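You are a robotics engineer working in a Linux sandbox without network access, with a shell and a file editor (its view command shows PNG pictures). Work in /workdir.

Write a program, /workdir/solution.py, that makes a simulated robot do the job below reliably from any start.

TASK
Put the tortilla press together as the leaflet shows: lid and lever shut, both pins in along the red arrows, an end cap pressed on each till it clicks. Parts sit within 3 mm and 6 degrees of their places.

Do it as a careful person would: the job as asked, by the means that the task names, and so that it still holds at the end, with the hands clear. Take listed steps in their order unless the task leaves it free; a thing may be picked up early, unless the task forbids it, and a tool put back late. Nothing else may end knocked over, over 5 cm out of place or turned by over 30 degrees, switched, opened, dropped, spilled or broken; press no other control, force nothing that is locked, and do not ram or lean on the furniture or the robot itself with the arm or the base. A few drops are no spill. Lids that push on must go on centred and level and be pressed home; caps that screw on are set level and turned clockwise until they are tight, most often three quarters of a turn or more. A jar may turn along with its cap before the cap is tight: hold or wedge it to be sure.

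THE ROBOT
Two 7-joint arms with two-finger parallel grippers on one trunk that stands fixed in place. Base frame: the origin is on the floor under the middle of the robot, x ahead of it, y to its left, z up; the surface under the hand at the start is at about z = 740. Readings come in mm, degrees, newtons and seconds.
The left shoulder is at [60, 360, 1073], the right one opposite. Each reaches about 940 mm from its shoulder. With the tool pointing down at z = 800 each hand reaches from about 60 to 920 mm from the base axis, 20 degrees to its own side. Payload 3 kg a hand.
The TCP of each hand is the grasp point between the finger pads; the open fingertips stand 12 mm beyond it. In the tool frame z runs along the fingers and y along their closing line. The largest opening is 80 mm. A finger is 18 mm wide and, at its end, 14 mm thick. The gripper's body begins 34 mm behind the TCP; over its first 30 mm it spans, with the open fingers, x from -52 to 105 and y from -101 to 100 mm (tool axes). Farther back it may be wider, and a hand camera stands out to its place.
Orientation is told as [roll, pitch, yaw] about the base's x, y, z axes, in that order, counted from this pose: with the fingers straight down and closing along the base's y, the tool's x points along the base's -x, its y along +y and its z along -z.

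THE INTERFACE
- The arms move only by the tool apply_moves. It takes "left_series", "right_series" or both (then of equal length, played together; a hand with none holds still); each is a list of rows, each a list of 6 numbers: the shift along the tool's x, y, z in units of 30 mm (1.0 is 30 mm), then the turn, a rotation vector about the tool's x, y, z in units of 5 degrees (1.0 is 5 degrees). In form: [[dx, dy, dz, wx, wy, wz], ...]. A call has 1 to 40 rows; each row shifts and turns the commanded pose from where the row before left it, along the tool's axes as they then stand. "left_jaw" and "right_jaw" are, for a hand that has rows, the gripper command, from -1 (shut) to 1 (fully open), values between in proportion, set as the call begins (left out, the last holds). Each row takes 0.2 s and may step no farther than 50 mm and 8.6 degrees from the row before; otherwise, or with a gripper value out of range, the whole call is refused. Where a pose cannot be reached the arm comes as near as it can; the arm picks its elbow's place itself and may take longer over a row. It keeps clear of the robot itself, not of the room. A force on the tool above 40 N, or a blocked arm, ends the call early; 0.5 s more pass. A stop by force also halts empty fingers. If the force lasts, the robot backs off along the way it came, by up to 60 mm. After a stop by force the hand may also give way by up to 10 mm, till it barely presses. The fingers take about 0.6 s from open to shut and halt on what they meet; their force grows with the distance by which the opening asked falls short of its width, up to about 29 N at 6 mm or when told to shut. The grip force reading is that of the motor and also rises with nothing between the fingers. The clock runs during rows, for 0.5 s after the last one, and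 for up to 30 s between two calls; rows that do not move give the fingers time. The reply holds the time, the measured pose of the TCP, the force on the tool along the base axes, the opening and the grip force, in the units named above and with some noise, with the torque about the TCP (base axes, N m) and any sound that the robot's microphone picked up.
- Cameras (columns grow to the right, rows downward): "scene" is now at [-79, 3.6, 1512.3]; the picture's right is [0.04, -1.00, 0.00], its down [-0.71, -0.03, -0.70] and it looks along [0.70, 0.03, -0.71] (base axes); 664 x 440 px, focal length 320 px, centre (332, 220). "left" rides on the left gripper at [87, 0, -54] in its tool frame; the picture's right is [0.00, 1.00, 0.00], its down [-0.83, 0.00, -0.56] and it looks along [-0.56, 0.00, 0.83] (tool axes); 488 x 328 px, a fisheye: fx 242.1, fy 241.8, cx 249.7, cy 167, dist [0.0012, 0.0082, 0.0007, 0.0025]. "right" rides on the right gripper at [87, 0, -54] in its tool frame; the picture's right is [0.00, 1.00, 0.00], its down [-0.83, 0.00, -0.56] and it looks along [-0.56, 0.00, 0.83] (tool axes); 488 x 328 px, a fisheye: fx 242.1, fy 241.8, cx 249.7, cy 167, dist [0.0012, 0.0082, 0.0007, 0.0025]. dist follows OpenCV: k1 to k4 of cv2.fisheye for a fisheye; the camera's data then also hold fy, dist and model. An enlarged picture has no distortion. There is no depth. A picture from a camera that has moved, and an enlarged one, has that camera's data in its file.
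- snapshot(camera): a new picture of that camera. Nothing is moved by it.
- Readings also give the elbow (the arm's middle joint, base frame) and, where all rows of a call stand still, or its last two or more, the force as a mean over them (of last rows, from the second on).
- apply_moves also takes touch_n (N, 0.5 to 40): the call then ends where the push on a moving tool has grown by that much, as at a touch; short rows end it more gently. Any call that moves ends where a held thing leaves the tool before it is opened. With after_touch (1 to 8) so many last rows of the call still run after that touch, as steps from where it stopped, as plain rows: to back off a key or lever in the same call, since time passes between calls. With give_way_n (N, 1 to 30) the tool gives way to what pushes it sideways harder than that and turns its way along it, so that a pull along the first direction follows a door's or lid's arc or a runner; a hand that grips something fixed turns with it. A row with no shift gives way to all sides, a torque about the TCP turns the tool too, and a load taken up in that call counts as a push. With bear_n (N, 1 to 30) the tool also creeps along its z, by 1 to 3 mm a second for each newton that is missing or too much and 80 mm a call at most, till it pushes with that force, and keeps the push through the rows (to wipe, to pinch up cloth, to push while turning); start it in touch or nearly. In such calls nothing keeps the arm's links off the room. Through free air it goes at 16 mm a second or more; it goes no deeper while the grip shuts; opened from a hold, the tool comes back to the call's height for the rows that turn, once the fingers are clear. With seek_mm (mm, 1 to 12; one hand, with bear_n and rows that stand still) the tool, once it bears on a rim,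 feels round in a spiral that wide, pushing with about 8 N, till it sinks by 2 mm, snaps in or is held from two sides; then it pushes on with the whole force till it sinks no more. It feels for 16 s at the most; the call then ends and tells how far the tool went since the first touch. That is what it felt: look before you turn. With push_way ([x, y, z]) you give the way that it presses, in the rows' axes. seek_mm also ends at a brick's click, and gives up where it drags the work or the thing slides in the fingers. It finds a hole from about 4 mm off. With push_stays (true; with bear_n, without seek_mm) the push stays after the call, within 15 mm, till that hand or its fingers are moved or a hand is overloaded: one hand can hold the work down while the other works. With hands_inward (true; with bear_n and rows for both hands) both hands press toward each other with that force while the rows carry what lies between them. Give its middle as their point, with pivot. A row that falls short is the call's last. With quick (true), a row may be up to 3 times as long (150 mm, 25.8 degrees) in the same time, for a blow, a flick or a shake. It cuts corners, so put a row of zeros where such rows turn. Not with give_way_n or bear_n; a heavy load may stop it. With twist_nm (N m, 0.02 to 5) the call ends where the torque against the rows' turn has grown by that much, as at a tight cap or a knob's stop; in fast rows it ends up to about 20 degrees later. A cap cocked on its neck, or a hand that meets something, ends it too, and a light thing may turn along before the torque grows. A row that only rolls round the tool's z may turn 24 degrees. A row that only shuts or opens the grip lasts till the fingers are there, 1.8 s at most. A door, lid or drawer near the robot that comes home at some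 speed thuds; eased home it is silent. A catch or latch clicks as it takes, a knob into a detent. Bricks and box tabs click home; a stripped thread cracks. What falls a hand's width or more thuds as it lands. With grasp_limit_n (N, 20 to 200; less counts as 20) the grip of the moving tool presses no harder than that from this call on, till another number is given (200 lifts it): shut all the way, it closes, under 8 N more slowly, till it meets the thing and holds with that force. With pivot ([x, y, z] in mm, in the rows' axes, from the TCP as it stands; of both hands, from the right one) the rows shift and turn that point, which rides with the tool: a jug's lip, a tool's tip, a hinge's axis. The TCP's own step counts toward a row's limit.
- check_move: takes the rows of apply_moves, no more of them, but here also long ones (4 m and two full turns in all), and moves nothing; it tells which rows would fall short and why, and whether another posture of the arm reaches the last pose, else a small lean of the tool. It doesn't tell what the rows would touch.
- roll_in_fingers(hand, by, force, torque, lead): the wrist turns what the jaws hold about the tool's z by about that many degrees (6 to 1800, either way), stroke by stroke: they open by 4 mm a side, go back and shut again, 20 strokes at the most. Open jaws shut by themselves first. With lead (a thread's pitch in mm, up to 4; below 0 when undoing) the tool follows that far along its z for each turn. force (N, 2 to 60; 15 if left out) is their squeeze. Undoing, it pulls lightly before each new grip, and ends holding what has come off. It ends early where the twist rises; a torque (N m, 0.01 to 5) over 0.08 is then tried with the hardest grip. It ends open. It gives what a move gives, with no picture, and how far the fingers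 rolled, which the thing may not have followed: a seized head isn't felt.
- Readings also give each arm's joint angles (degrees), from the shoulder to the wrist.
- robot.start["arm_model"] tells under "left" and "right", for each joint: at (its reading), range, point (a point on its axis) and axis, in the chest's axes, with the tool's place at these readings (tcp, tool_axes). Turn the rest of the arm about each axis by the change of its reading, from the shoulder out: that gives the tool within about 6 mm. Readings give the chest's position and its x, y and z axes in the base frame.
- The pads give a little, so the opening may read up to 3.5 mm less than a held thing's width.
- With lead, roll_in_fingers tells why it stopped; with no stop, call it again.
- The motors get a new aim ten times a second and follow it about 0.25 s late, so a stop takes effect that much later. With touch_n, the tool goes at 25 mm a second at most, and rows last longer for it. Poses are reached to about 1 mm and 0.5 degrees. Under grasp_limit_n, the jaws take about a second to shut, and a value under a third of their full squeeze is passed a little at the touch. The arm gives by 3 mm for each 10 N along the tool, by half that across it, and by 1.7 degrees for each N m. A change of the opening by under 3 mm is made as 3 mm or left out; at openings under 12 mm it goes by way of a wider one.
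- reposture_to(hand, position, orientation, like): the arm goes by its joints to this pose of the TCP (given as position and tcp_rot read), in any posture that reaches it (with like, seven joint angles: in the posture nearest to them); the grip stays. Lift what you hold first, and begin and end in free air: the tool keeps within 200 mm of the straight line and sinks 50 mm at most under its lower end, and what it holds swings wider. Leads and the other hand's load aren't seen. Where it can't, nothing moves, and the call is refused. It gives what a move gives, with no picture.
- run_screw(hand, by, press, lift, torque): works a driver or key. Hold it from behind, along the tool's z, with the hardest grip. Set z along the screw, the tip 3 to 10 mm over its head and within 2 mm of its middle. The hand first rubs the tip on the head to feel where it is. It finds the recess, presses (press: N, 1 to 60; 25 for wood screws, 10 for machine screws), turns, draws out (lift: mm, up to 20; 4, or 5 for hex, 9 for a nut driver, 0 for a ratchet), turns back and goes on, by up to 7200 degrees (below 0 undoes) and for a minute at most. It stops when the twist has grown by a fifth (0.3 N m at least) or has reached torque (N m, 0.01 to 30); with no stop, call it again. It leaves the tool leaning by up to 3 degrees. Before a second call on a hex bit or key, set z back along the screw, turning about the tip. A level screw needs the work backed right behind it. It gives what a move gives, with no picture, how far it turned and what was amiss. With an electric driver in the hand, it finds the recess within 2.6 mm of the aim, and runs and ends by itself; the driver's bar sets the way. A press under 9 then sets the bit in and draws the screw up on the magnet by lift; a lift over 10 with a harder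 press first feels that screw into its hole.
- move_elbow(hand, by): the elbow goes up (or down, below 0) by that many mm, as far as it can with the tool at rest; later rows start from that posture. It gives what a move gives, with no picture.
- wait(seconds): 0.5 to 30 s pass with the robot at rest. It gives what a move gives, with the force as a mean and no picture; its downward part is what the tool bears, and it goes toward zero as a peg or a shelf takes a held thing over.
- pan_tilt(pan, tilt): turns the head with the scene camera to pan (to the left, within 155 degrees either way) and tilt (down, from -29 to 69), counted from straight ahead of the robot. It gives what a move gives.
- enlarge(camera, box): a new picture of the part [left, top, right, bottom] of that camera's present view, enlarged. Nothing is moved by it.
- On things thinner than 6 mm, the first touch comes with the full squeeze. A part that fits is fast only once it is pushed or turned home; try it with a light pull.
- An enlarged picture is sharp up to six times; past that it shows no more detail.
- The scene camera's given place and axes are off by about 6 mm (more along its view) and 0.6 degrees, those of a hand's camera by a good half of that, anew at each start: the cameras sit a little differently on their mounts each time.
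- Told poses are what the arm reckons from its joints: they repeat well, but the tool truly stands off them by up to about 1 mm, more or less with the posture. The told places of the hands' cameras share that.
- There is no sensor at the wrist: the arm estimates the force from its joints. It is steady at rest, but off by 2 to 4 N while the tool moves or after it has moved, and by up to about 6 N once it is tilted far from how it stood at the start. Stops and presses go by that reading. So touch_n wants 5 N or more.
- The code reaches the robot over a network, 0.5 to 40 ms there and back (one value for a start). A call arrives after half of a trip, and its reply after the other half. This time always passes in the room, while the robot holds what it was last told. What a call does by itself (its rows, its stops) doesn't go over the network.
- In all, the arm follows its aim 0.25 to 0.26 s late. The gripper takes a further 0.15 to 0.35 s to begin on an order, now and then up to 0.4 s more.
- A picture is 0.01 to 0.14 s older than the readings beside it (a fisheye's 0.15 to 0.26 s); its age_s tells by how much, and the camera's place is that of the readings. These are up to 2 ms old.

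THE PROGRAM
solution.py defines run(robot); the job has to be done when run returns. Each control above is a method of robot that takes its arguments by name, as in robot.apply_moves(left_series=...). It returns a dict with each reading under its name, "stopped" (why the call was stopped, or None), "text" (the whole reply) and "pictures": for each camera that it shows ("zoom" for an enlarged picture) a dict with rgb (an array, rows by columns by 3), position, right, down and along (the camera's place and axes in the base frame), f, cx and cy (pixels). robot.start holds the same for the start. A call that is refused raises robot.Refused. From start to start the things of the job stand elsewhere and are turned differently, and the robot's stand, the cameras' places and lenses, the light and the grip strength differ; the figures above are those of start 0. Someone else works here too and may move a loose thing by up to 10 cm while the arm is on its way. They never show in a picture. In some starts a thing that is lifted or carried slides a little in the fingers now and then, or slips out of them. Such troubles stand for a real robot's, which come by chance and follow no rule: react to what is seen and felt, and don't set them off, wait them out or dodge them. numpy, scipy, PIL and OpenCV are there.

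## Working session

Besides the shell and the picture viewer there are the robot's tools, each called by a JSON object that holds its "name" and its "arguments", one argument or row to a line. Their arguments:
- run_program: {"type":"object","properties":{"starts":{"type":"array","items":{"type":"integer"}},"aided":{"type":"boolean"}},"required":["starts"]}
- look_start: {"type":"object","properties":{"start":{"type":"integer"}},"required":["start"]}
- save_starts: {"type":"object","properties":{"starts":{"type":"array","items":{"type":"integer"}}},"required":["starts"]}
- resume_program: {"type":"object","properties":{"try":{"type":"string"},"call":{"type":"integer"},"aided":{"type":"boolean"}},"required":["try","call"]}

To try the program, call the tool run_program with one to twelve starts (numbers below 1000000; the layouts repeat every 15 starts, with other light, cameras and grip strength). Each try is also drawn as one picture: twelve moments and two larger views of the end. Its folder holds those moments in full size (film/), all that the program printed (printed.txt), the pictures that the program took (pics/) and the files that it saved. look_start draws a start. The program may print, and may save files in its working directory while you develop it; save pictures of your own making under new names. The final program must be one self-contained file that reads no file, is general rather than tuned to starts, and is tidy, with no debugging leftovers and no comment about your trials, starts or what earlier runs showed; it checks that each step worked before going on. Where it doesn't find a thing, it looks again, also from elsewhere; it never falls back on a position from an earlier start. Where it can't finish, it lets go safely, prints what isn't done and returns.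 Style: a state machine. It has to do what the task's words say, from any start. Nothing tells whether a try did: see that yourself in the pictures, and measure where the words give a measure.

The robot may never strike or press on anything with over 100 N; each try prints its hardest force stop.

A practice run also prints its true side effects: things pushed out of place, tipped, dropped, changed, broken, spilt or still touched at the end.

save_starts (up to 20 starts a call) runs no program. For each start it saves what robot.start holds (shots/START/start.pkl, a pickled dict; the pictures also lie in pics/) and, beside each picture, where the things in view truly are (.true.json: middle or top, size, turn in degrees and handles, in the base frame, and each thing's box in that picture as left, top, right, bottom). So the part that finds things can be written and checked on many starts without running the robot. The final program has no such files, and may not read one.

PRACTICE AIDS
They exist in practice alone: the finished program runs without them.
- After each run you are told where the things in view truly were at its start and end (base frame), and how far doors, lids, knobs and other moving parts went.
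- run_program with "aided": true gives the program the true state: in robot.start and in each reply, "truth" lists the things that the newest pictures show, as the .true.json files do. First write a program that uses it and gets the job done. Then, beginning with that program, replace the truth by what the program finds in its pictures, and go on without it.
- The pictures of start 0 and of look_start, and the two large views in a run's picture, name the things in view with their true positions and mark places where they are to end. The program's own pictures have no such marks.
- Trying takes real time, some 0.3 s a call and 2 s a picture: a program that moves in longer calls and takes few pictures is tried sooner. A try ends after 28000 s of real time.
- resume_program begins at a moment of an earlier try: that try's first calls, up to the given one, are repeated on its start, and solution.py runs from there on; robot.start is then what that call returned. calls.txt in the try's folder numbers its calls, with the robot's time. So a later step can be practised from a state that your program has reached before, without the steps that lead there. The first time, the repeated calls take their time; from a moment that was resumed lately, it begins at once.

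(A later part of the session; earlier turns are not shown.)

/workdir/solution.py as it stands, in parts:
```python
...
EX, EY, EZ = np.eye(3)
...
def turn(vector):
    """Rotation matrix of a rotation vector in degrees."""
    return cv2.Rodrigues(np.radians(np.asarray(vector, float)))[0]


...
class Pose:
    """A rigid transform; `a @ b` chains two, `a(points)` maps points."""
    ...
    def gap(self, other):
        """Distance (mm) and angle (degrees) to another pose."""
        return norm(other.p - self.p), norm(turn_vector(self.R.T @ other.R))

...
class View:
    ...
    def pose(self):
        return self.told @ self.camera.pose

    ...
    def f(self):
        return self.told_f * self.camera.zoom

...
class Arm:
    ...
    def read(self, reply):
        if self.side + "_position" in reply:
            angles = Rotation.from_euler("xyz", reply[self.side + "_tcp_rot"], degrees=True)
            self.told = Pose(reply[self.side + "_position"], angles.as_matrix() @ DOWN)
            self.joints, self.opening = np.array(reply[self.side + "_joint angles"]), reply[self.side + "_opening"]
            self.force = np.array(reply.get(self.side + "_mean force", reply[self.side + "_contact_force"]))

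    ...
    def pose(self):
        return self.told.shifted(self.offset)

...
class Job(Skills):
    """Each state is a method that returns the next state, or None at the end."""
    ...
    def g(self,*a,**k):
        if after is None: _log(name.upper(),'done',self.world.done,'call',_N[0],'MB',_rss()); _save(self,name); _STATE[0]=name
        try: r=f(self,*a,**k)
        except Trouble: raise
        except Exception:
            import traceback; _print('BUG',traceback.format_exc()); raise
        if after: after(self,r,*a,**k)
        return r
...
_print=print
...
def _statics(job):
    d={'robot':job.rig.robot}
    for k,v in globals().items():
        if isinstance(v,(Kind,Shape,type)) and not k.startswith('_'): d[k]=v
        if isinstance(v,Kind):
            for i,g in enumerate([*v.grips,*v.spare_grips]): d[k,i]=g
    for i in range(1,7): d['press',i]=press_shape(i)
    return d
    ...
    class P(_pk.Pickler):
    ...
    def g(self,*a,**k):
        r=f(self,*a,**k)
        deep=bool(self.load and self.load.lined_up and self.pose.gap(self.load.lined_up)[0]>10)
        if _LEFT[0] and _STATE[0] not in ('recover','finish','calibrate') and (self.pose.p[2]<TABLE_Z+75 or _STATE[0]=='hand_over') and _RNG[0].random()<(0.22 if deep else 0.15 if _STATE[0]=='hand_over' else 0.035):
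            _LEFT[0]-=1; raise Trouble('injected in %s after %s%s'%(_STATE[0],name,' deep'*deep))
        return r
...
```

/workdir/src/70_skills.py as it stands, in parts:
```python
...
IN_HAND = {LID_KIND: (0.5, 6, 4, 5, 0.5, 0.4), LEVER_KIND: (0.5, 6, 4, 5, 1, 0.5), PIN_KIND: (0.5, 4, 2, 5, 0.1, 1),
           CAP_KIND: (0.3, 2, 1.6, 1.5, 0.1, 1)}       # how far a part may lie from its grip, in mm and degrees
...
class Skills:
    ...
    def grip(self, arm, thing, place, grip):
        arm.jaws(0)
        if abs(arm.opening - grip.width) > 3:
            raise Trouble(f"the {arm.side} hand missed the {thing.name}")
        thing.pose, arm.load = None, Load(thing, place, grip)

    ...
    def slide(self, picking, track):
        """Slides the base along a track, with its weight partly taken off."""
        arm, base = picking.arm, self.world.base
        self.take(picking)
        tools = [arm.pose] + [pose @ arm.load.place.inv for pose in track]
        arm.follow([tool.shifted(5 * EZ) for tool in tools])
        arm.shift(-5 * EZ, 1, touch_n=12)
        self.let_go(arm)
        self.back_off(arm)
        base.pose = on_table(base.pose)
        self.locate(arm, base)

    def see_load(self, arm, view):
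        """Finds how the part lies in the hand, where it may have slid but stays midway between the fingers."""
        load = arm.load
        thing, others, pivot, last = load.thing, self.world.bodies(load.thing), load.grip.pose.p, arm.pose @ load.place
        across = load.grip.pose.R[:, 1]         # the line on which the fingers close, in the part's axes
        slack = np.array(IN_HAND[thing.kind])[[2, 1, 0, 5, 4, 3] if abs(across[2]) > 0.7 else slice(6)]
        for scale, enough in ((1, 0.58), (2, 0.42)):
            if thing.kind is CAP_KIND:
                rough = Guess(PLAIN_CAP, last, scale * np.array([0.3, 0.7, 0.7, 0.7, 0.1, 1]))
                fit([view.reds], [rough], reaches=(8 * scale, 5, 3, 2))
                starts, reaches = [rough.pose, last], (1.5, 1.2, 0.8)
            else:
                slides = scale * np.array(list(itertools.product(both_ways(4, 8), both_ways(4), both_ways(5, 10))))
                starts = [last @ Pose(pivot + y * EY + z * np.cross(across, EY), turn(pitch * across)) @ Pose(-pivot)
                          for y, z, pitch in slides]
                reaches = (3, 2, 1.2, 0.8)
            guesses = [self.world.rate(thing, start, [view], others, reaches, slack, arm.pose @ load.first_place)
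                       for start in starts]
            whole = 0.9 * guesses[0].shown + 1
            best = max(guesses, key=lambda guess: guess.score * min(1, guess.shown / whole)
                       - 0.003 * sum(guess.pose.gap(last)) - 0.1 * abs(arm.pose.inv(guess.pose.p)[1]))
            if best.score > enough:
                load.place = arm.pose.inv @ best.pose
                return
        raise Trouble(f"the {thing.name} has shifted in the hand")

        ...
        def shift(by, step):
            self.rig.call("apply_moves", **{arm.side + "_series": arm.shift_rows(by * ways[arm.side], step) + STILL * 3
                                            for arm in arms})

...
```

```bash
cd /workdir && for d in runs/066_*; do echo "== $d"; awk '/HAND_OVER/{f=1} /SET_DOWN done 3/{f=0} f' $d/log.txt | grep -A1 -E "fit v\[[0-9]+\] LEVER [0-9.]+$" | grep -v '^--' | sed 's/basez.*//' | paste - - | awk '{$1=$1};1' | cut -c1-140; awk '/SET_DOWN done 3/{f=1} f' $d/log.txt | grep -m1 load | cut -c1-110; done; grep -B5 -A3 -E "'stopped'.*(40|above)" runs/066_start{273,258,108}/log.txt | cut -c1-200
```

```text
== runs/066_start108
558 fit v[54] LEVER 0.84 558 load (-0.0, -0.3, 0.8 | -0.1, -0.1, 0.3) lever truth-est [ 0.6 -1.1 -0.5]
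567 fit v[55] LEVER 0.79 567 load (0.2, -0.0, 0.6 | -0.0, -0.6, 0.2) lever truth-est [ 0.4 -0.9 -0.5]
  608   load (0.0, -0.1, -0.1 | -0.8, -0.2, 0.1) lever truth-est [-0.8  0.3  0.3] basez 740.4
== runs/066_start168
533 fit v[55] LEVER 0.82 533 load (0.1, -1.7, 0.2 | 0.3, 0.3, 0.1) lever truth-est [-0.3 0. -1. ]
543 fit v[56] LEVER 0.79 543 load (0.2, -1.5, -0.1 | 0.3, -0.4, 0.0) lever truth-est [-0.4 0.3 -1. ]
  580   load (-0.2, -0.2, 0.2 | 0.5, 0.0, -0.1) lever truth-est [-0.6  0.4 -1.5] basez 740.7
== runs/066_start183
581 fit v[53] LEVER 0.78 581 load (-12.6, -0.0, 0.9 | 0.2, 0.0, -2.7) lever truth-est [ 0.3 -1.2 -0.1]
589 fit v[54] LEVER 0.79 589 load (-13.0, 0.2, 0.6 | 0.2, -0.5, -2.8) lever truth-est [ 0.1 -1.3 0.2]
  625   load (-0.1, -0.1, 0.1 | 0.2, 0.2, 0.1) lever truth-est [ 0.3 -1.  -0.2] basez 739.8
== runs/066_start198
587 fit v[56] LEVER 0.83 587 load (0.4, -1.2, -0.1 | 0.1, -0.4, 0.7) lever truth-est [-0. -0.2 -1.1]
596 fit v[57] LEVER 0.83 596 load (0.2, -1.2, -0.3 | 0.2, -0.7, 0.6) lever truth-est [-0. -0.2 -1.1]
  634   load (-0.1, 0.3, 0.2 | -0.1, 0.5, 0.1) lever truth-est [ 0.   0.6 -0.4] basez 739.8
== runs/066_start258
547 fit v[54] LEVER 0.80 547 load (0.6, 0.2, -0.3 | -0.1, -0.7, 0.9) lever truth-est [-0. 0.1 -0.5]
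556 fit v[55] LEVER 0.77 556 load (0.1, -0.1, -0.3 | 0.1, -0.7, 0.8) lever truth-est [ 0.3 -0.1 -0.4]
  595   load (-0.2, -0.1, 0.2 | 0.5, -0.1, 0.0) lever truth-est [ 0.2 -0.6 -0.9] basez 740.2
== runs/066_start273
566 fit v[62] LEVER 0.75 566 load (-1.7, -0.7, 0.0 | 0.6, 0.2, 0.7) lever truth-est [ 0.2 -0.3 0.4]
574 fit v[63] LEVER 0.72 574 load (-2.2, -0.4, 0.1 | 0.5, -0.3, 0.4) lever truth-est [-0. -0.6 0.6]
  613   load (0.0, -1.1, 1.9 | -1.2, -0.3, 0.0) lever truth-est [ 0.4 -0.8  1.1] basez 740.1
== runs/066_start3
600 fit v[54] LEVER 0.82 600 load (0.3, -1.0, -0.0 | -0.2, 0.2, 0.1) lever truth-est [-0.3 -0.8 -0.9]
609 fit v[55] LEVER 0.79 609 load (0.6, -0.6, -0.1 | -0.1, -0.6, 0.0) lever truth-est [-0.7 -0.5 -1.2]
  647   load (-0.1, -0.1, 0.6 | 0.1, -0.4, 0.0) lever truth-est [ 0.1 -1.  -1.4] basez 740.2
== runs/066_start33
562 fit v[54] LEVER 0.85 562 load (0.6, 0.4, 0.3 | 0.2, -0.6, 1.4) lever truth-est [-0.1 -0.9 -0.4]
572 fit v[55] LEVER 0.81 572 load (0.3, 0.3, -0.0 | 0.3, -0.9, 1.3) lever truth-est [ 0. -1. -0.2]
  606   load (-0.0, -0.1, 0.1 | 0.4, -0.1, 0.1) lever truth-est [-0.7 -0.3 -1.8] basez 740.3
== runs/066_start48
526 fit v[54] LEVER 0.85 526 load (-0.1, -0.7, 0.4 | -0.0, 0.3, 0.8) lever truth-est [ 0.8 -0.5 -0.8]
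534 fit v[55] LEVER 0.83 534 load (0.2, -0.4, 0.1 | -0.0, -0.7, 0.8) lever truth-est [ 0.5 -0.2 -0.8]
  572   load (-0.2, 0.7, -0.3 | -0.5, 0.2, -0.1) lever truth-est [ 0.  -0.7  0.6] basez 740.1
== runs/066_start63
556 fit v[56] LEVER 0.79 556 load (-12.0, -0.5, 0.8 | 0.6, 0.1, -3.8) lever truth-est [ 0.4 -0.5 -0.6]
566 fit v[57] LEVER 0.76 566 load (-12.4, 0.5, 0.3 | 0.6, -1.0, -4.1) lever truth-est [-0.6 -0.2 -0.1]
  609   load (0.1, -0.9, 0.7 | -0.3, 0.0, 0.1) lever truth-est [-0.3 -0.2 -1.1] basez 740.3
== runs/066_start78
574 fit v[55] LEVER 0.80 574 load (-1.0, 0.7, -0.3 | 0.6, 0.4, 0.8) lever truth-est [ 0.3 -1.2 -0.3]
582 fit v[56] LEVER 0.80 582 load (-1.3, 0.6, -0.5 | 0.5, -0.4, 0.8) lever truth-est [ 0.3 -1.2 0.1]
  622   load (-0.0, -0.6, 1.2 | 0.6, 0.2, 0.0) lever truth-est [-0.1 -0.6 -1.3] basez 740.3
== runs/066_start93
584 fit v[63] LEVER 0.80 584 load (-9.7, -1.3, 0.3 | 0.3, -0.4, -3.0) lever truth-est [ 2.1 -0.1 -0.6]
591 fit v[64] LEVER 0.82 591 load (-9.8, -0.1, 0.1 | 0.2, -0.2, -3.1) lever truth-est [ 1. 0.2 -0.2]
  625   load (-0.2, -0.0, 0.3 | -0.1, 0.3, -0.0) lever truth-est [ 0.7  0.9 -0.3] basez 740.1
```

```bash
cd /workdir && for s in 273 258 108; do echo == $s; grep -n "stopped" runs/066_start$s/log.txt | grep -v "changed by as" | cut -c1-200; done; ls runs/066_start273/states | tr '\n' ' '; ls exp | tr '\n' ' '
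```

```text
== 273
65:  120   ! {'stopped': 'stopped in row 7 (left hand): the force on the tool passed its limit a'}
== 258
66:  123   ! {'stopped': 'stopped in row 6 (left hand): the force on the tool passed its limit a'}
== 108
66:  129   ! {'stopped': 'stopped in row 5 (left hand): the force on the tool passed its limit a'}
0_survey.pkl 106_recover.pkl 108_survey.pkl 10_calibrate.pkl 118_calibrate.pkl 118_resume.pkl 121_fetch.pkl 121_plan.pkl 152_set_down.pkl 171_check.pkl 177_fetch.pkl 177_plan.pkl 208_insert_pin.pkl 227_push_pin.pkl 240_check.pkl 246_fetch.pkl 246_plan.pkl 270_put_cap.pkl 314_check.pkl 321_fetch.pkl 321_plan.pkl 332_hand_over.pkl 362_probe.pkl 365_probe.pkl 376_set_down.pkl 400_check.pkl 408_finish.pkl 46_survey.pkl 55_calibrate.pkl 55_resume.pkl 58_move_base.pkl 58_plan.pkl 87_fetch.pkl 87_plan.pkl e1.py e10.py e11.py e2.py e3.py e4.py e5.py e6.py e7.py e8.py e9.py fit1.py fit2.py lib0.py loads.py mem.py par1.pkl press.py rock.py shapes0.py t1.py t2.py t20.py t21.py t22.py t23.py t24.py t25.py t26.py t27.py t28.py t3.py t30.py t31.py t32.py t4.py t40.py t41.py t42.py t43.py t44.py t45.py t46.py t47.py t48.py t49.py t5.py t50.py t51.py t52.py t53.py t54.py t55.py t56.py t57.py t58.py t59.py t6.py t60.py t61.py t61a.out t61a.pkl t61b.out t61b.pkl t62.py t63.py t64.py t65.py t66.py t67.py t7.py verify.py 
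```

```bash
cd /workdir && for s in 273 258 108; do echo == $s; sed -n '57,70p' runs/066_start$s/log.txt | grep -v "fit v" | cut -c1-170; done; sed -n '74,86p' runs/066_start258/calls.txt; grep -l "passed its limit" runs/04*/log.txt runs/062*/log.txt runs/064*/log.txt 2>/dev/null | tr '\n' ' '; ls -d runs/04*/ runs/062*/ runs/064*/ | wc -l
```

```text
== 273
   88   press (785.0, 144.6, 739.6 | -0.0, -0.0, -97.1) truth-est [ 0.  -0.8  0.4]
   90   feel left (685.3, 157.0, 835.6 | 180.0, 0.0, -7.1)  e [-0.7 -0.2  0.8] F [-0.56 -0.14 -0.05]
   94   press (784.7, 144.8, 739.1 | 0.0, -0.0, -97.1) truth-est [ 0.3 -0.9  0.9]
   95   feel left (685.1, 157.3, 825.1 | 180.0, -0.0, -7.1)  e [-0.6 -0.4 -0.1] F [ 0.11  0.5  -1.31]
   99   feel left (685.1, 157.3, 805.1 | 180.0, -0.0, -7.1)  e [ 0.1 -1.  -0.3] F [-1.79  1.47  0.03]
  105   jaws left 0 48.0
  120   ! {'stopped': 'stopped in row 7 (left hand): the force on the tool passed its limit a'}
  122   jaws left 80 80.0
  127   travel left (559.5, 160.4, 959.8 | 180.0, 0.0, 158.2) e [1.  0.2 0.8]
== 258
   91   press (786.0, 142.8, 740.6 | -0.0, 0.0, -97.4) truth-est [-1.   0.1 -0.6]
   93   feel left (686.4, 155.8, 836.6 | -180.0, 0.0, -7.4)  e [0.2 0.2 0.7] F [0.67 0.06 1.4 ]
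   98   press (786.0, 142.8, 740.7 | 0.0, 0.0, -97.5) truth-est [-1.   0.1 -0.7]
   99   feel left (686.4, 155.8, 826.7 | -180.0, -0.0, -7.5)  e [-0.5 -0.6  0. ] F [ 2.79 -0.19  0.91]
  103   feel left (686.4, 155.8, 806.7 | -180.0, -0.0, -7.5)  e [-0.1 -0.1  0.2] F [0.5  0.07 1.38]
  109   jaws left 0 47.9
  123   ! {'stopped': 'stopped in row 6 (left hand): the force on the tool passed its limit a'}
  125   jaws left 80 80.1
  131   travel left (559.8, 159.6, 959.8 | 180.0, 0.0, 158.2) e [ 0.9 -0.5  1.3]
== 108
  100   press (786.4, 144.0, 740.2 | -0.0, -0.0, -97.5) truth-est [-1.4 -0.2 -0.2]
  102   feel left (686.8, 157.1, 836.2 | 180.0, 0.0, -7.5)  e [ 0.4 -0.1 -0.5] F [ 1.11 -1.11  0.64]
  107   press (785.9, 144.0, 740.2 | 0.0, 0.0, -97.4) truth-est [-0.9 -0.1 -0.2]
  108   feel left (686.4, 157.0, 826.2 | -180.0, -0.0, -7.4)  e [-0.1 -0.   0.7] F [-0.67 -0.31  1.26]
  112   feel left (686.4, 157.0, 806.2 | -180.0, -0.0, -7.4)  e [-0.1 -0.1  0.3] F [-0.37  1.62  0.75]
  117   jaws left 0 47.9
  129   ! {'stopped': 'stopped in row 5 (left hand): the force on the tool passed its limit a'}
  131   jaws left 80 79.9
  138   travel left (559.5, 160.0, 959.8 | 180.0, 0.0, 158.2) e [ 0.4  0.3 -1. ]
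74 97.2 s apply_moves
75 99.2 s apply_moves
76 100.3 s apply_moves
77 101.4 s apply_moves
78 102.5 s apply_moves
79 103.6 s apply_moves
80 105.7 s apply_moves
81 110.4 s apply_moves
82 112.1 s apply_moves
83 114.6 s apply_moves
84 116.5 s apply_moves
85 118.0 s apply_moves
86 124.4 s apply_moves
runs/043_start114/log.txt runs/043_start116/log.txt runs/043_start117/log.txt runs/043_start119/log.txt runs/043_start122/log.txt runs/043_start125/log.txt runs/044_start129/log.txt runs/045_start144/log.txt runs/048_start152/log.txt runs/048_start162/log.txt 91
```

```bash
cd /workdir && python3 - <<'E'
import sys; sys.path.insert(0,'tools'); from ed import sub
sub('src/70_skills.py','arm.shift(-5 * EZ, 1, touch_n=12)','arm.shift(-3 * EZ, 1, touch_n=12)')
E
tools/build.sh; cp solution.py /tmp/devsol.py; tools/build.sh final; cat > exp/t70.py <<'E'
import glob,sys,pickle,os,numpy as np
os.chdir('/tmp'); src=open('/tmp/devsol.py').read(); exec(src)
from multiprocessing import Pool
class R: start={}
def one(f):
    job=_JOB[0]=Job(R()); d=_statics(job)
    class U(pickle.Unpickler):
        def persistent_load(s,k): return d[k]
    job.__dict__.update(U(open(f,'rb')).load()); side,v,_=job.probe; arm=job.arms[side]; load=arm.load
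    _see_load(job,arm,v); true=load.place; rng=np.random.default_rng(1); out=[]
    piv=load.grip.pose.p; ac=load.grip.pose.R[:,1]
    for k in range(6):
        y,z,p=rng.uniform(-10,10),rng.uniform(-8,8),rng.uniform(-14,14)
        load.place=load.first_place=true@Pose(piv+y*EY+z*np.cross(ac,EY),turn(p*ac))@Pose(-piv); v.last={}
        try:
            _see_load(job,arm,v); g=load.place@Pose(50*EY); out.append('(%.0f,%.0f,%.0f)->%.1f/%.1f'%(y,z,p,*g.gap(true@Pose(50*EY))))
        except Trouble: out.append('(%.0f,%.0f,%.0f)->T'%(y,z,p))
    return f.split('/')[-3]+' '+' '.join(out)
fs=[sorted(glob.glob(d+'/states/*probe.pkl'))[0] for d in sorted(glob.glob('/workdir/runs/066_*'))]
with Pool(6) as P:
    for l in P.map(one,fs): _print(l)
E
timeout 550 python3 exp/t70.py
```

```text
2350 solution.py
2199 solution.py
066_start108 (0,7,-10)->0.3/0.1 (9,-3,-2)->0.2/0.1 (7,-1,1)->0.2/0.1 (-9,4,1)->1.7/0.2 (-3,5,-6)->0.3/0.1 (-1,-6,-3)->0.3/0.1
066_start168 (0,7,-10)->0.3/0.1 (9,-3,-2)->0.2/0.1 (7,-1,1)->0.2/0.1 (-9,4,1)->0.3/0.1 (-3,5,-6)->0.3/0.1 (-1,-6,-3)->0.3/0.1
066_start183 (0,7,-10)->0.3/0.1 (9,-3,-2)->0.2/0.1 (7,-1,1)->0.2/0.1 (-9,4,1)->0.3/0.1 (-3,5,-6)->0.3/0.1 (-1,-6,-3)->0.6/0.0
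066_start198 (0,7,-10)->0.1/0.3 (9,-3,-2)->0.1/0.3 (7,-1,1)->0.1/0.2 (-9,4,1)->0.7/0.2 (-3,5,-6)->0.2/0.3 (-1,-6,-3)->0.1/0.2
066_start258 (0,7,-10)->0.2/0.4 (9,-3,-2)->0.2/0.3 (7,-1,1)->0.2/0.3 (-9,4,1)->0.3/0.3 (-3,5,-6)->0.2/0.4 (-1,-6,-3)->0.2/0.3
066_start273 (0,7,-10)->1.6/0.3 (9,-3,-2)->2.3/0.5 (7,-1,1)->2.3/0.4 (-9,4,1)->1.8/0.3 (-3,5,-6)->1.7/0.3 (-1,-6,-3)->1.6/0.3
066_start3 (0,7,-10)->0.4/0.1 (9,-3,-2)->0.2/0.2 (7,-1,1)->0.5/1.3 (-9,4,1)->0.4/0.1 (-3,5,-6)->0.5/1.3 (-1,-6,-3)->0.3/0.2
066_start33 (0,7,-10)->0.3/0.3 (9,-3,-2)->0.2/0.2 (7,-1,1)->0.2/0.2 (-9,4,1)->0.3/0.2 (-3,5,-6)->0.3/0.3 (-1,-6,-3)->0.3/0.2
066_start48 (0,7,-10)->0.1/0.1 (9,-3,-2)->0.1/0.2 (7,-1,1)->0.1/0.2 (-9,4,1)->0.1/0.2 (-3,5,-6)->0.1/0.1 (-1,-6,-3)->0.1/0.2
066_start63 (0,7,-10)->0.3/0.2 (9,-3,-2)->0.3/0.1 (7,-1,1)->0.3/1.0 (-9,4,1)->0.3/0.1 (-3,5,-6)->0.3/0.1 (-1,-6,-3)->0.3/0.1
066_start78 (0,7,-10)->0.4/0.1 (9,-3,-2)->2.2/0.5 (7,-1,1)->0.3/0.2 (-9,4,1)->4.8/0.6 (-3,5,-6)->4.6/0.6 (-1,-6,-3)->0.4/0.2
066_start93 (0,7,-10)->0.9/0.1 (9,-3,-2)->0.8/0.3 (7,-1,1)->0.7/0.2 (-9,4,1)->0.8/0.1 (-3,5,-6)->0.3/0.1 (-1,-6,-3)->0.5/0.1
```

```bash
cd /workdir && python3 - <<'E'
import sys; sys.path.insert(0,'tools'); from ed import sub
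sub('src/70_skills.py','''        across = load.grip.pose.R[:, 1]         # the line on which the fingers close, in the part's axes
        slack = np.array(IN_HAND[thing.kind])[[2, 1, 0, 5, 4, 3] if abs(across[2]) > 0.7 else slice(6)]
''','''        across, slack = load.grip.pose.R[:, 1], np.array(IN_HAND[thing.kind])       # the fingers close along `across`
        if abs(across[2]) > 0.7:        # a part that is held on its side has its x and z swapped
            slack = slack[[2, 1, 0, 5, 4, 3]]
''')
E
tools/build.sh final; awk 'length>125' solution.py | wc -l; cp -r src src_067; cp solution.py data/final_067.py; grep -nE "truth|open\(|pickle|import os|start[0-9]" solution.py
```

```text
2200 solution.py
0
```

{"name": "run_program", "arguments": {
  "starts": [282,283,284,285,286,287,288,289,290,291,292,293]
}}

```text
start 282: the program ran to its end; ended at 991 s after 623 calls; force stops 0; side effects: none; picture: runs/067_start282/film.png
truly, at the start (base frame, mm): press base middle [699.0, 27.0, 776.0], turned 136.0 degrees; press lid middle [826.0, 324.0, 753.0], turned 122.0 degrees; press lever middle [919.0, -179.0, 756.0], turned 20.0 degrees; hinge pin middle [711.0, -190.0, 770.0], turned 1.0 degrees; hinge pin middle [781.0, -189.0, 770.0], turned 1.0 degrees; end cap middle [631.0, 291.0, 769.0], turned 176.0 degrees; end cap middle [627.0, 232.0, 769.0], turned 176.0 degrees; cap rest middle [629.0, 261.0, 751.0], turned -94.0 degrees; pin rest middle [746.0, -192.0, 755.0], turned -89.0 degrees
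truly, at the end (base frame, mm): press base middle [663.0, 78.0, 776.0], turned -111.0 degrees; press lid middle [678.0, 72.0, 781.0], turned -110.0 degrees; press lever middle [665.0, 78.0, 808.0], turned -111.0 degrees; hinge pin middle [756.0, 43.0, 782.0], turned -21.0 degrees; hinge pin middle [571.0, 112.0, 800.0], turned -21.0 degrees; end cap middle [582.0, 143.0, 800.0], turned 159.0 degrees; end cap middle [768.0, 73.0, 782.0], turned 159.0 degrees; cap rest middle [629.0, 261.0, 751.0], turned -94.0 degrees; blue salsa cup middle [369.0, 820.0, 763.0], turned 90.0 degrees
Setback: the lever had to be laid down elsewhere first.
Setback: the lever slipped out of the right hand.
The lid lies 0.5 mm and the lever 0.1 mm off the middle.
The press is put together.

start 283: the program ran to its end; ended at 819 s after 537 calls; force stops 0; side effects: none; picture: runs/067_start283/film.png
truly, at the start (base frame, mm): press base middle [756.0, 116.0, 776.0], turned 91.0 degrees; press lid middle [792.0, 332.0, 753.0], turned -120.0 degrees; press lever middle [746.0, -267.0, 762.0], turned 58.0 degrees; hinge pin middle [724.0, -33.0, 770.0], turned -25.0 degrees; hinge pin middle [787.0, -63.0, 770.0], turned -25.0 degrees; end cap middle [589.0, 347.0, 769.0], turned -161.0 degrees; end cap middle [609.0, 290.0, 769.0], turned -161.0 degrees; lever rest middle [716.0, -220.0, 751.0], turned -63.0 degrees; cap rest middle [600.0, 319.0, 751.0], turned -71.0 degrees; pin rest middle [754.0, -50.0, 755.0], turned -115.0 degrees
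truly, at the end (base frame, mm): press base middle [620.0, 137.0, 776.0], turned -120.0 degrees; press lid middle [633.0, 128.0, 781.0], turned -120.0 degrees; press lever middle [622.0, 137.0, 808.0], turned -120.0 degrees; hinge pin middle [706.0, 87.0, 782.0], turned -30.0 degrees; hinge pin middle [535.0, 186.0, 800.0], turned -30.0 degrees; end cap middle [551.0, 215.0, 800.0], turned 149.0 degrees; end cap middle [722.0, 116.0, 782.0], turned 150.0 degrees; cap rest middle [599.0, 319.0, 751.0], turned -70.0 degrees; yellow tin middle [650.0, -730.0, 749.0], turned -84.0 degrees
Setback: the lid had to be laid down elsewhere first.
The lid lies 0.5 mm and the lever 0.6 mm off the middle.
The press is put together.

start 284: the program ran to its end; ended at 797 s after 490 calls; force stops 0; side effects: none; picture: runs/067_start284/film.png
truly, at the start (base frame, mm): press base middle [777.0, 219.0, 776.0], turned -67.0 degrees; press lid middle [786.0, 520.0, 753.0], turned 163.0 degrees; press lever middle [728.0, -235.0, 762.0], turned -152.0 degrees; hinge pin middle [720.0, 37.0, 770.0], turned -2.0 degrees; hinge pin middle [789.0, 34.0, 770.0], turned -2.0 degrees; end cap middle [583.0, 310.0, 769.0], turned 165.0 degrees; end cap middle [567.0, 252.0, 769.0], turned 165.0 degrees; cap rest middle [576.0, 281.0, 751.0], turned -105.0 degrees; pin rest middle [754.0, 33.0, 755.0], turned -92.0 degrees; lever rest middle [803.0, -173.0, 751.0], turned -70.0 degrees
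truly, at the end (base frame, mm): press base middle [618.0, 152.0, 776.0], turned -90.0 degrees; press lid middle [634.0, 153.0, 781.0], turned -90.0 degrees; press lever middle [620.0, 153.0, 808.0], turned -90.0 degrees; hinge pin middle [718.0, 153.0, 782.0], turned 0.0 degrees; hinge pin middle [519.0, 152.0, 800.0], turned 0.0 degrees; end cap middle [519.0, 185.0, 800.0], turned -180.0 degrees; end cap middle [717.0, 186.0, 782.0], turned -180.0 degrees; cap rest middle [575.0, 281.0, 751.0], turned -105.0 degrees; yellow tin middle [650.0, -730.0, 749.0], turned -84.0 degrees
The lid lies 0.9 mm and the lever 0.4 mm off the middle.
The press is put together.

start 285: the program ran to its end; ended at 853 s after 550 calls; force stops 0; side effects: none; picture: runs/067_start285/film.png
truly, at the start (base frame, mm): press base middle [773.0, 83.0, 776.0], turned -74.0 degrees; press lid middle [771.0, 356.0, 753.0], turned -139.0 degrees; press lever middle [582.0, -324.0, 756.0], turned -156.0 degrees; hinge pin middle [781.0, -113.0, 770.0], turned 17.0 degrees; hinge pin middle [847.0, -92.0, 770.0], turned 17.0 degrees; end cap middle [574.0, 327.0, 769.0], turned 169.0 degrees; end cap middle [563.0, 269.0, 769.0], turned 169.0 degrees; cap rest middle [569.0, 298.0, 751.0], turned -101.0 degrees; lever rest middle [667.0, -282.0, 751.0], turned -123.0 degrees; pin rest middle [814.0, -105.0, 755.0], turned -73.0 degrees
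truly, at the end (base frame, mm): press base middle [663.0, 59.0, 776.0], turned -100.0 degrees; press lid middle [679.0, 56.0, 781.0], turned -100.0 degrees; press lever middle [665.0, 60.0, 808.0], turned -100.0 degrees; hinge pin middle [761.0, 43.0, 782.0], turned -10.0 degrees; hinge pin middle [566.0, 77.0, 800.0], turned -10.0 degrees; end cap middle [572.0, 109.0, 800.0], turned 170.0 degrees; end cap middle [767.0, 75.0, 782.0], turned 170.0 degrees; cap rest middle [569.0, 298.0, 751.0], turned -101.0 degrees; lever rest middle [667.0, -282.0, 751.0], turned -123.0 degrees
Setback: the lid had to be laid down elsewhere first.
The lid lies 0.2 mm and the lever 0.5 mm off the middle.
The press is put together.

start 286: the program ran to its end; ended at 906 s after 572 calls; force stops 0; side effects: none; picture: runs/067_start286/film.png
truly, at the start (base frame, mm): press base middle [695.0, 24.0, 776.0], turned 93.0 degrees; press lid middle [830.0, 322.0, 753.0], turned 38.0 degrees; press lever middle [839.0, -282.0, 762.0], turned 115.0 degrees; hinge pin middle [740.0, -150.0, 770.0], turned -3.0 degrees; hinge pin middle [809.0, -154.0, 770.0], turned -3.0 degrees; end cap middle [649.0, 369.0, 769.0], turned 159.0 degrees; end cap middle [627.0, 313.0, 769.0], turned 159.0 degrees; cap rest middle [639.0, 341.0, 751.0], turned -111.0 degrees; lever rest middle [743.0, -269.0, 751.0], turned -98.0 degrees
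truly, at the end (base frame, mm): press base middle [663.0, 43.0, 776.0], turned -110.0 degrees; press lid middle [678.0, 39.0, 781.0], turned -110.0 degrees; press lever middle [664.0, 42.0, 808.0], turned -111.0 degrees; hinge pin middle [756.0, 9.0, 782.0], turned -20.0 degrees; hinge pin middle [570.0, 78.0, 800.0], turned 160.0 degrees; end cap middle [582.0, 109.0, 800.0], turned 160.0 degrees; end cap middle [768.0, 40.0, 782.0], turned -20.0 degrees; cap rest middle [638.0, 341.0, 751.0], turned -111.0 degrees
Setback: the lever had to be laid down elsewhere first.
The lid lies 0.6 mm and the lever 0.8 mm off the middle.
The press is put together.

start 287: the program ran to its end; ended at 929 s after 579 calls; force stops 0; side effects: none; picture: runs/067_start287/film.png
truly, at the start (base frame, mm): press base middle [727.0, 147.0, 776.0], turned 0.0 degrees; press lid middle [764.0, 426.0, 753.0], turned 88.0 degrees; press lever middle [678.0, -259.0, 760.0], turned 104.0 degrees; hinge pin middle [610.0, -33.0, 770.0], turned -2.0 degrees; hinge pin middle [680.0, -35.0, 770.0], turned -2.0 degrees; end cap middle [596.0, 389.0, 769.0], turned 164.0 degrees; end cap middle [579.0, 332.0, 769.0], turned 164.0 degrees; cap rest middle [588.0, 360.0, 751.0], turned -106.0 degrees; lever rest middle [663.0, -199.0, 751.0], turned -109.0 degrees; pin rest middle [644.0, -36.0, 755.0], turned -92.0 degrees
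truly, at the end (base frame, mm): press base middle [665.0, 116.0, 776.0], turned -99.0 degrees; press lid middle [680.0, 114.0, 781.0], turned -99.0 degrees; press lever middle [666.0, 116.0, 808.0], turned -99.0 degrees; hinge pin middle [567.0, 133.0, 800.0], turned -9.0 degrees; hinge pin middle [763.0, 100.0, 782.0], turned -9.0 degrees; end cap middle [573.0, 165.0, 800.0], turned 176.0 degrees; end cap middle [768.0, 133.0, 782.0], turned 171.0 degrees; cap rest middle [588.0, 360.0, 751.0], turned -106.0 degrees; yellow tin middle [650.0, -730.0, 749.0], turned -84.0 degrees
Setback: the lid is not where it was seen.
The lid lies 0.2 mm and the lever 0.5 mm off the middle.
The press is put together.

start 288: the program ran to its end; ended at 848 s after 537 calls; force stops 0; side effects: none; picture: runs/067_start288/film.png
truly, at the start (base frame, mm): press base middle [784.0, 143.0, 776.0], turned -97.0 degrees; press lid middle [809.0, 424.0, 753.0], turned 158.0 degrees; press lever middle [801.0, -329.0, 755.0], turned -37.0 degrees; hinge pin middle [720.0, -69.0, 770.0], turned 2.0 degrees; hinge pin middle [790.0, -66.0, 770.0], turned 2.0 degrees; end cap middle [570.0, 331.0, 769.0], turned 173.0 degrees; end cap middle [562.0, 272.0, 769.0], turned 173.0 degrees; cap rest middle [567.0, 301.0, 751.0], turned -97.0 degrees; lever rest middle [830.0, -312.0, 751.0], turned -113.0 degrees; pin rest middle [754.0, -70.0, 755.0], turned -88.0 degrees
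truly, at the end (base frame, mm): press base middle [628.0, 133.0, 776.0], turned -109.0 degrees; press lid middle [642.0, 127.0, 781.0], turned -110.0 degrees; press lever middle [629.0, 133.0, 808.0], turned -109.0 degrees; hinge pin middle [721.0, 100.0, 782.0], turned -19.0 degrees; hinge pin middle [535.0, 166.0, 800.0], turned -20.0 degrees; end cap middle [546.0, 197.0, 800.0], turned 160.0 degrees; end cap middle [732.0, 131.0, 782.0], turned 160.0 degrees; cap rest middle [567.0, 301.0, 751.0], turned -97.0 degrees
The lid lies 0.7 mm and the lever 0.2 mm off the middle.
The press is put together.

start 289: the program ran to its end; ended at 797 s after 532 calls; force stops 0; side effects: none; picture: runs/067_start289/film.png
truly, at the start (base frame, mm): press base middle [741.0, 70.0, 776.0], turned -94.0 degrees; press lid middle [734.0, 292.0, 753.0], turned -175.0 degrees; press lever middle [654.0, -312.0, 756.0], turned -117.0 degrees; hinge pin middle [701.0, -109.0, 770.0], turned -17.0 degrees; hinge pin middle [768.0, -129.0, 770.0], turned -17.0 degrees; end cap middle [569.0, 359.0, 769.0], turned -173.0 degrees; end cap middle [577.0, 299.0, 769.0], turned -173.0 degrees; cap rest middle [574.0, 329.0, 751.0], turned -82.0 degrees; lever rest middle [710.0, -238.0, 751.0], turned -87.0 degrees; pin rest middle [733.0, -121.0, 755.0], turned -107.0 degrees
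truly, at the end (base frame, mm): press base middle [665.0, 62.0, 776.0], turned -99.0 degrees; press lid middle [680.0, 60.0, 781.0], turned -99.0 degrees; press lever middle [666.0, 61.0, 808.0], turned -100.0 degrees; hinge pin middle [762.0, 47.0, 782.0], turned -9.0 degrees; hinge pin middle [567.0, 77.0, 800.0], turned -9.0 degrees; end cap middle [572.0, 110.0, 800.0], turned 171.0 degrees; end cap middle [768.0, 79.0, 782.0], turned 171.0 degrees; cap rest middle [572.0, 329.0, 751.0], turned -82.0 degrees
The lid lies 0.4 mm and the lever 1.0 mm off the middle.
The press is put together.

start 290: the program ran to its end; ended at 765 s after 502 calls; force stops 0; side effects: none; picture: runs/067_start290/film.png
truly, at the start (base frame, mm): press base middle [697.0, 46.0, 776.0], turned 86.0 degrees; press lid middle [787.0, 282.0, 753.0], turned 50.0 degrees; press lever middle [830.0, -179.0, 758.0], turned 9.0 degrees; hinge pin middle [653.0, -137.0, 770.0], turned 19.0 degrees; hinge pin middle [720.0, -114.0, 770.0], turned 19.0 degrees; end cap middle [580.0, 318.0, 769.0], turned -179.0 degrees; end cap middle [582.0, 258.0, 769.0], turned -179.0 degrees; cap rest middle [582.0, 288.0, 751.0], turned -89.0 degrees; pin rest middle [687.0, -128.0, 755.0], turned -71.0 degrees
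truly, at the end (base frame, mm): press base middle [666.0, 60.0, 776.0], turned -99.0 degrees; press lid middle [681.0, 58.0, 781.0], turned -99.0 degrees; press lever middle [667.0, 60.0, 808.0], turned -100.0 degrees; hinge pin middle [568.0, 76.0, 800.0], turned -9.0 degrees; hinge pin middle [763.0, 45.0, 782.0], turned -9.0 degrees; end cap middle [573.0, 109.0, 800.0], turned 171.0 degrees; end cap middle [769.0, 77.0, 782.0], turned 171.0 degrees; cap rest middle [581.0, 288.0, 751.0], turned -88.0 degrees
The lid lies 0.1 mm and the lever 0.5 mm off the middle.
The press is put together.

start 291: the program ran to its end; ended at 804 s after 532 calls; force stops 0; side effects: none; picture: runs/067_start291/film.png
truly, at the start (base frame, mm): press base middle [808.0, 80.0, 776.0], turned -44.0 degrees; press lid middle [881.0, 397.0, 753.0], turned 71.0 degrees; press lever middle [795.0, -360.0, 756.0], turned -55.0 degrees; hinge pin middle [740.0, -129.0, 770.0], turned 6.0 degrees; hinge pin middle [810.0, -122.0, 770.0], turned 6.0 degrees; end cap middle [685.0, 375.0, 769.0], turned 163.0 degrees; end cap middle [668.0, 317.0, 769.0], turned 163.0 degrees; cap rest middle [677.0, 346.0, 751.0], turned -107.0 degrees; pin rest middle [775.0, -128.0, 755.0], turned -84.0 degrees; lever rest middle [827.0, -270.0, 751.0], turned -105.0 degrees
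truly, at the end (base frame, mm): press base middle [720.0, 62.0, 776.0], turned -99.0 degrees; press lid middle [735.0, 59.0, 781.0], turned -99.0 degrees; press lever middle [721.0, 62.0, 808.0], turned -100.0 degrees; hinge pin middle [817.0, 47.0, 782.0], turned 171.0 degrees; hinge pin middle [622.0, 78.0, 800.0], turned -9.0 degrees; end cap middle [627.0, 111.0, 800.0], turned 171.0 degrees; end cap middle [823.0, 79.0, 782.0], turned 171.0 degrees; cap rest middle [676.0, 346.0, 751.0], turned -106.0 degrees
Setback: the lid is not where it was seen.
The lid lies 0.5 mm and the lever 0.8 mm off the middle.
The press is put together.

start 292: the program ran to its end; ended at 758 s after 494 calls; force stops 0; side effects: none; picture: runs/067_start292/film.png
truly, at the start (base frame, mm): press base middle [691.0, 65.0, 776.0], turned 90.0 degrees; press lid middle [787.0, 381.0, 753.0], turned -63.0 degrees; press lever middle [570.0, -357.0, 756.0], turned 26.0 degrees; hinge pin middle [660.0, -152.0, 770.0], turned 27.0 degrees; hinge pin middle [722.0, -119.0, 770.0], turned 27.0 degrees; end cap middle [610.0, 379.0, 769.0], turned 178.0 degrees; end cap middle [608.0, 319.0, 769.0], turned 178.0 degrees; lever rest middle [661.0, -312.0, 751.0], turned -112.0 degrees; pin rest middle [691.0, -138.0, 755.0], turned -62.0 degrees; cap rest middle [610.0, 349.0, 751.0], turned -92.0 degrees
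truly, at the end (base frame, mm): press base middle [626.0, 119.0, 776.0], turned -99.0 degrees; press lid middle [641.0, 117.0, 781.0], turned -98.0 degrees; press lever middle [627.0, 119.0, 808.0], turned -99.0 degrees; hinge pin middle [528.0, 134.0, 800.0], turned -9.0 degrees; hinge pin middle [724.0, 105.0, 782.0], turned -9.0 degrees; end cap middle [533.0, 167.0, 800.0], turned 171.0 degrees; end cap middle [729.0, 137.0, 782.0], turned 171.0 degrees; cap rest middle [608.0, 349.0, 751.0], turned -92.0 degrees; lever rest middle [661.0, -312.0, 751.0], turned -112.0 degrees
The lid lies 0.2 mm and the lever 0.2 mm off the middle.
The press is put together.

start 293: the program ran to its end; ended at 843 s after 537 calls; force stops 0; side effects: none; picture: runs/067_start293/film.png
truly, at the start (base frame, mm): press base middle [708.0, 105.0, 776.0], turned -88.0 degrees; press lid middle [817.0, 413.0, 753.0], turned 65.0 degrees; press lever middle [824.0, -191.0, 756.0], turned 172.0 degrees; hinge pin middle [675.0, -180.0, 770.0], turned 32.0 degrees; hinge pin middle [734.0, -142.0, 770.0], turned 32.0 degrees; end cap middle [612.0, 296.0, 769.0], turned -175.0 degrees; end cap middle [617.0, 237.0, 769.0], turned -175.0 degrees; cap rest middle [615.0, 267.0, 751.0], turned -85.0 degrees; pin rest middle [705.0, -163.0, 755.0], turned -58.0 degrees; lever rest middle [733.0, -305.0, 751.0], turned -102.0 degrees
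truly, at the end (base frame, mm): press base middle [647.0, 98.0, 776.0], turned -99.0 degrees; press lid middle [662.0, 95.0, 781.0], turned -99.0 degrees; press lever middle [648.0, 98.0, 808.0], turned -99.0 degrees; hinge pin middle [549.0, 114.0, 800.0], turned -9.0 degrees; hinge pin middle [744.0, 82.0, 782.0], turned -9.0 degrees; end cap middle [554.0, 146.0, 800.0], turned 171.0 degrees; end cap middle [750.0, 115.0, 782.0], turned 171.0 degrees; cap rest middle [614.0, 267.0, 751.0], turned -84.0 degrees; lever rest middle [733.0, -305.0, 751.0], turned -102.0 degrees
Setback: the lever had to be laid down elsewhere first.
The lid lies 0.1 mm and the lever 0.5 mm off the middle.
The press is put together.
```

```bash
cd /workdir && cmp solution.py data/final_067.py && echo same && wc -l solution.py && cat exp/verify.py && ls runs | tail -14 && ls runs/067_start282
```

```text
same
2200 solution.py
import numpy as np,sys
# start: base(x,y,yaw) lid(x,y,z,yaw) lever(x,y,z,yaw) lowpin(x,y,z) tallpin lowcap tallcap
def check(D):
    for s,v in D.items():
        (bx,by,a),lid,lev,*rest=v; r=np.radians(a); R=np.array([[np.cos(r),np.sin(r)],[-np.sin(r),np.cos(r)]])
        nominal=[(0,15.5,781),(0,1.3,808),(5.5,99,782),(5.5,-99.4,800),(-26.8,99,782),(-26.8,-99.4,800)]
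        nominal=[(0,15.5,781),(0,1.3,808),(-0.5,99,782),(-0.5,-99.4,800),(-33,99,782),(-33,-99.4,800)]
        e=[np.linalg.norm(np.r_[R@(np.array(p[:2])-[bx,by]),p[2]]-n) for p,n in zip([lid,lev,*rest],nominal)]
        print(s,np.round(e,1),'yaw',lid[3]-a,lev[3]-a)
if __name__=='__main__': check(eval(sys.stdin.read()))
066_start78
066_start93
067_start282
067_start283
067_start284
067_start285
067_start286
067_start287
067_start288
067_start289
067_start290
067_start291
067_start292
067_start293
calls.txt
film
film.png
pics
printed.txt
solution.py
```

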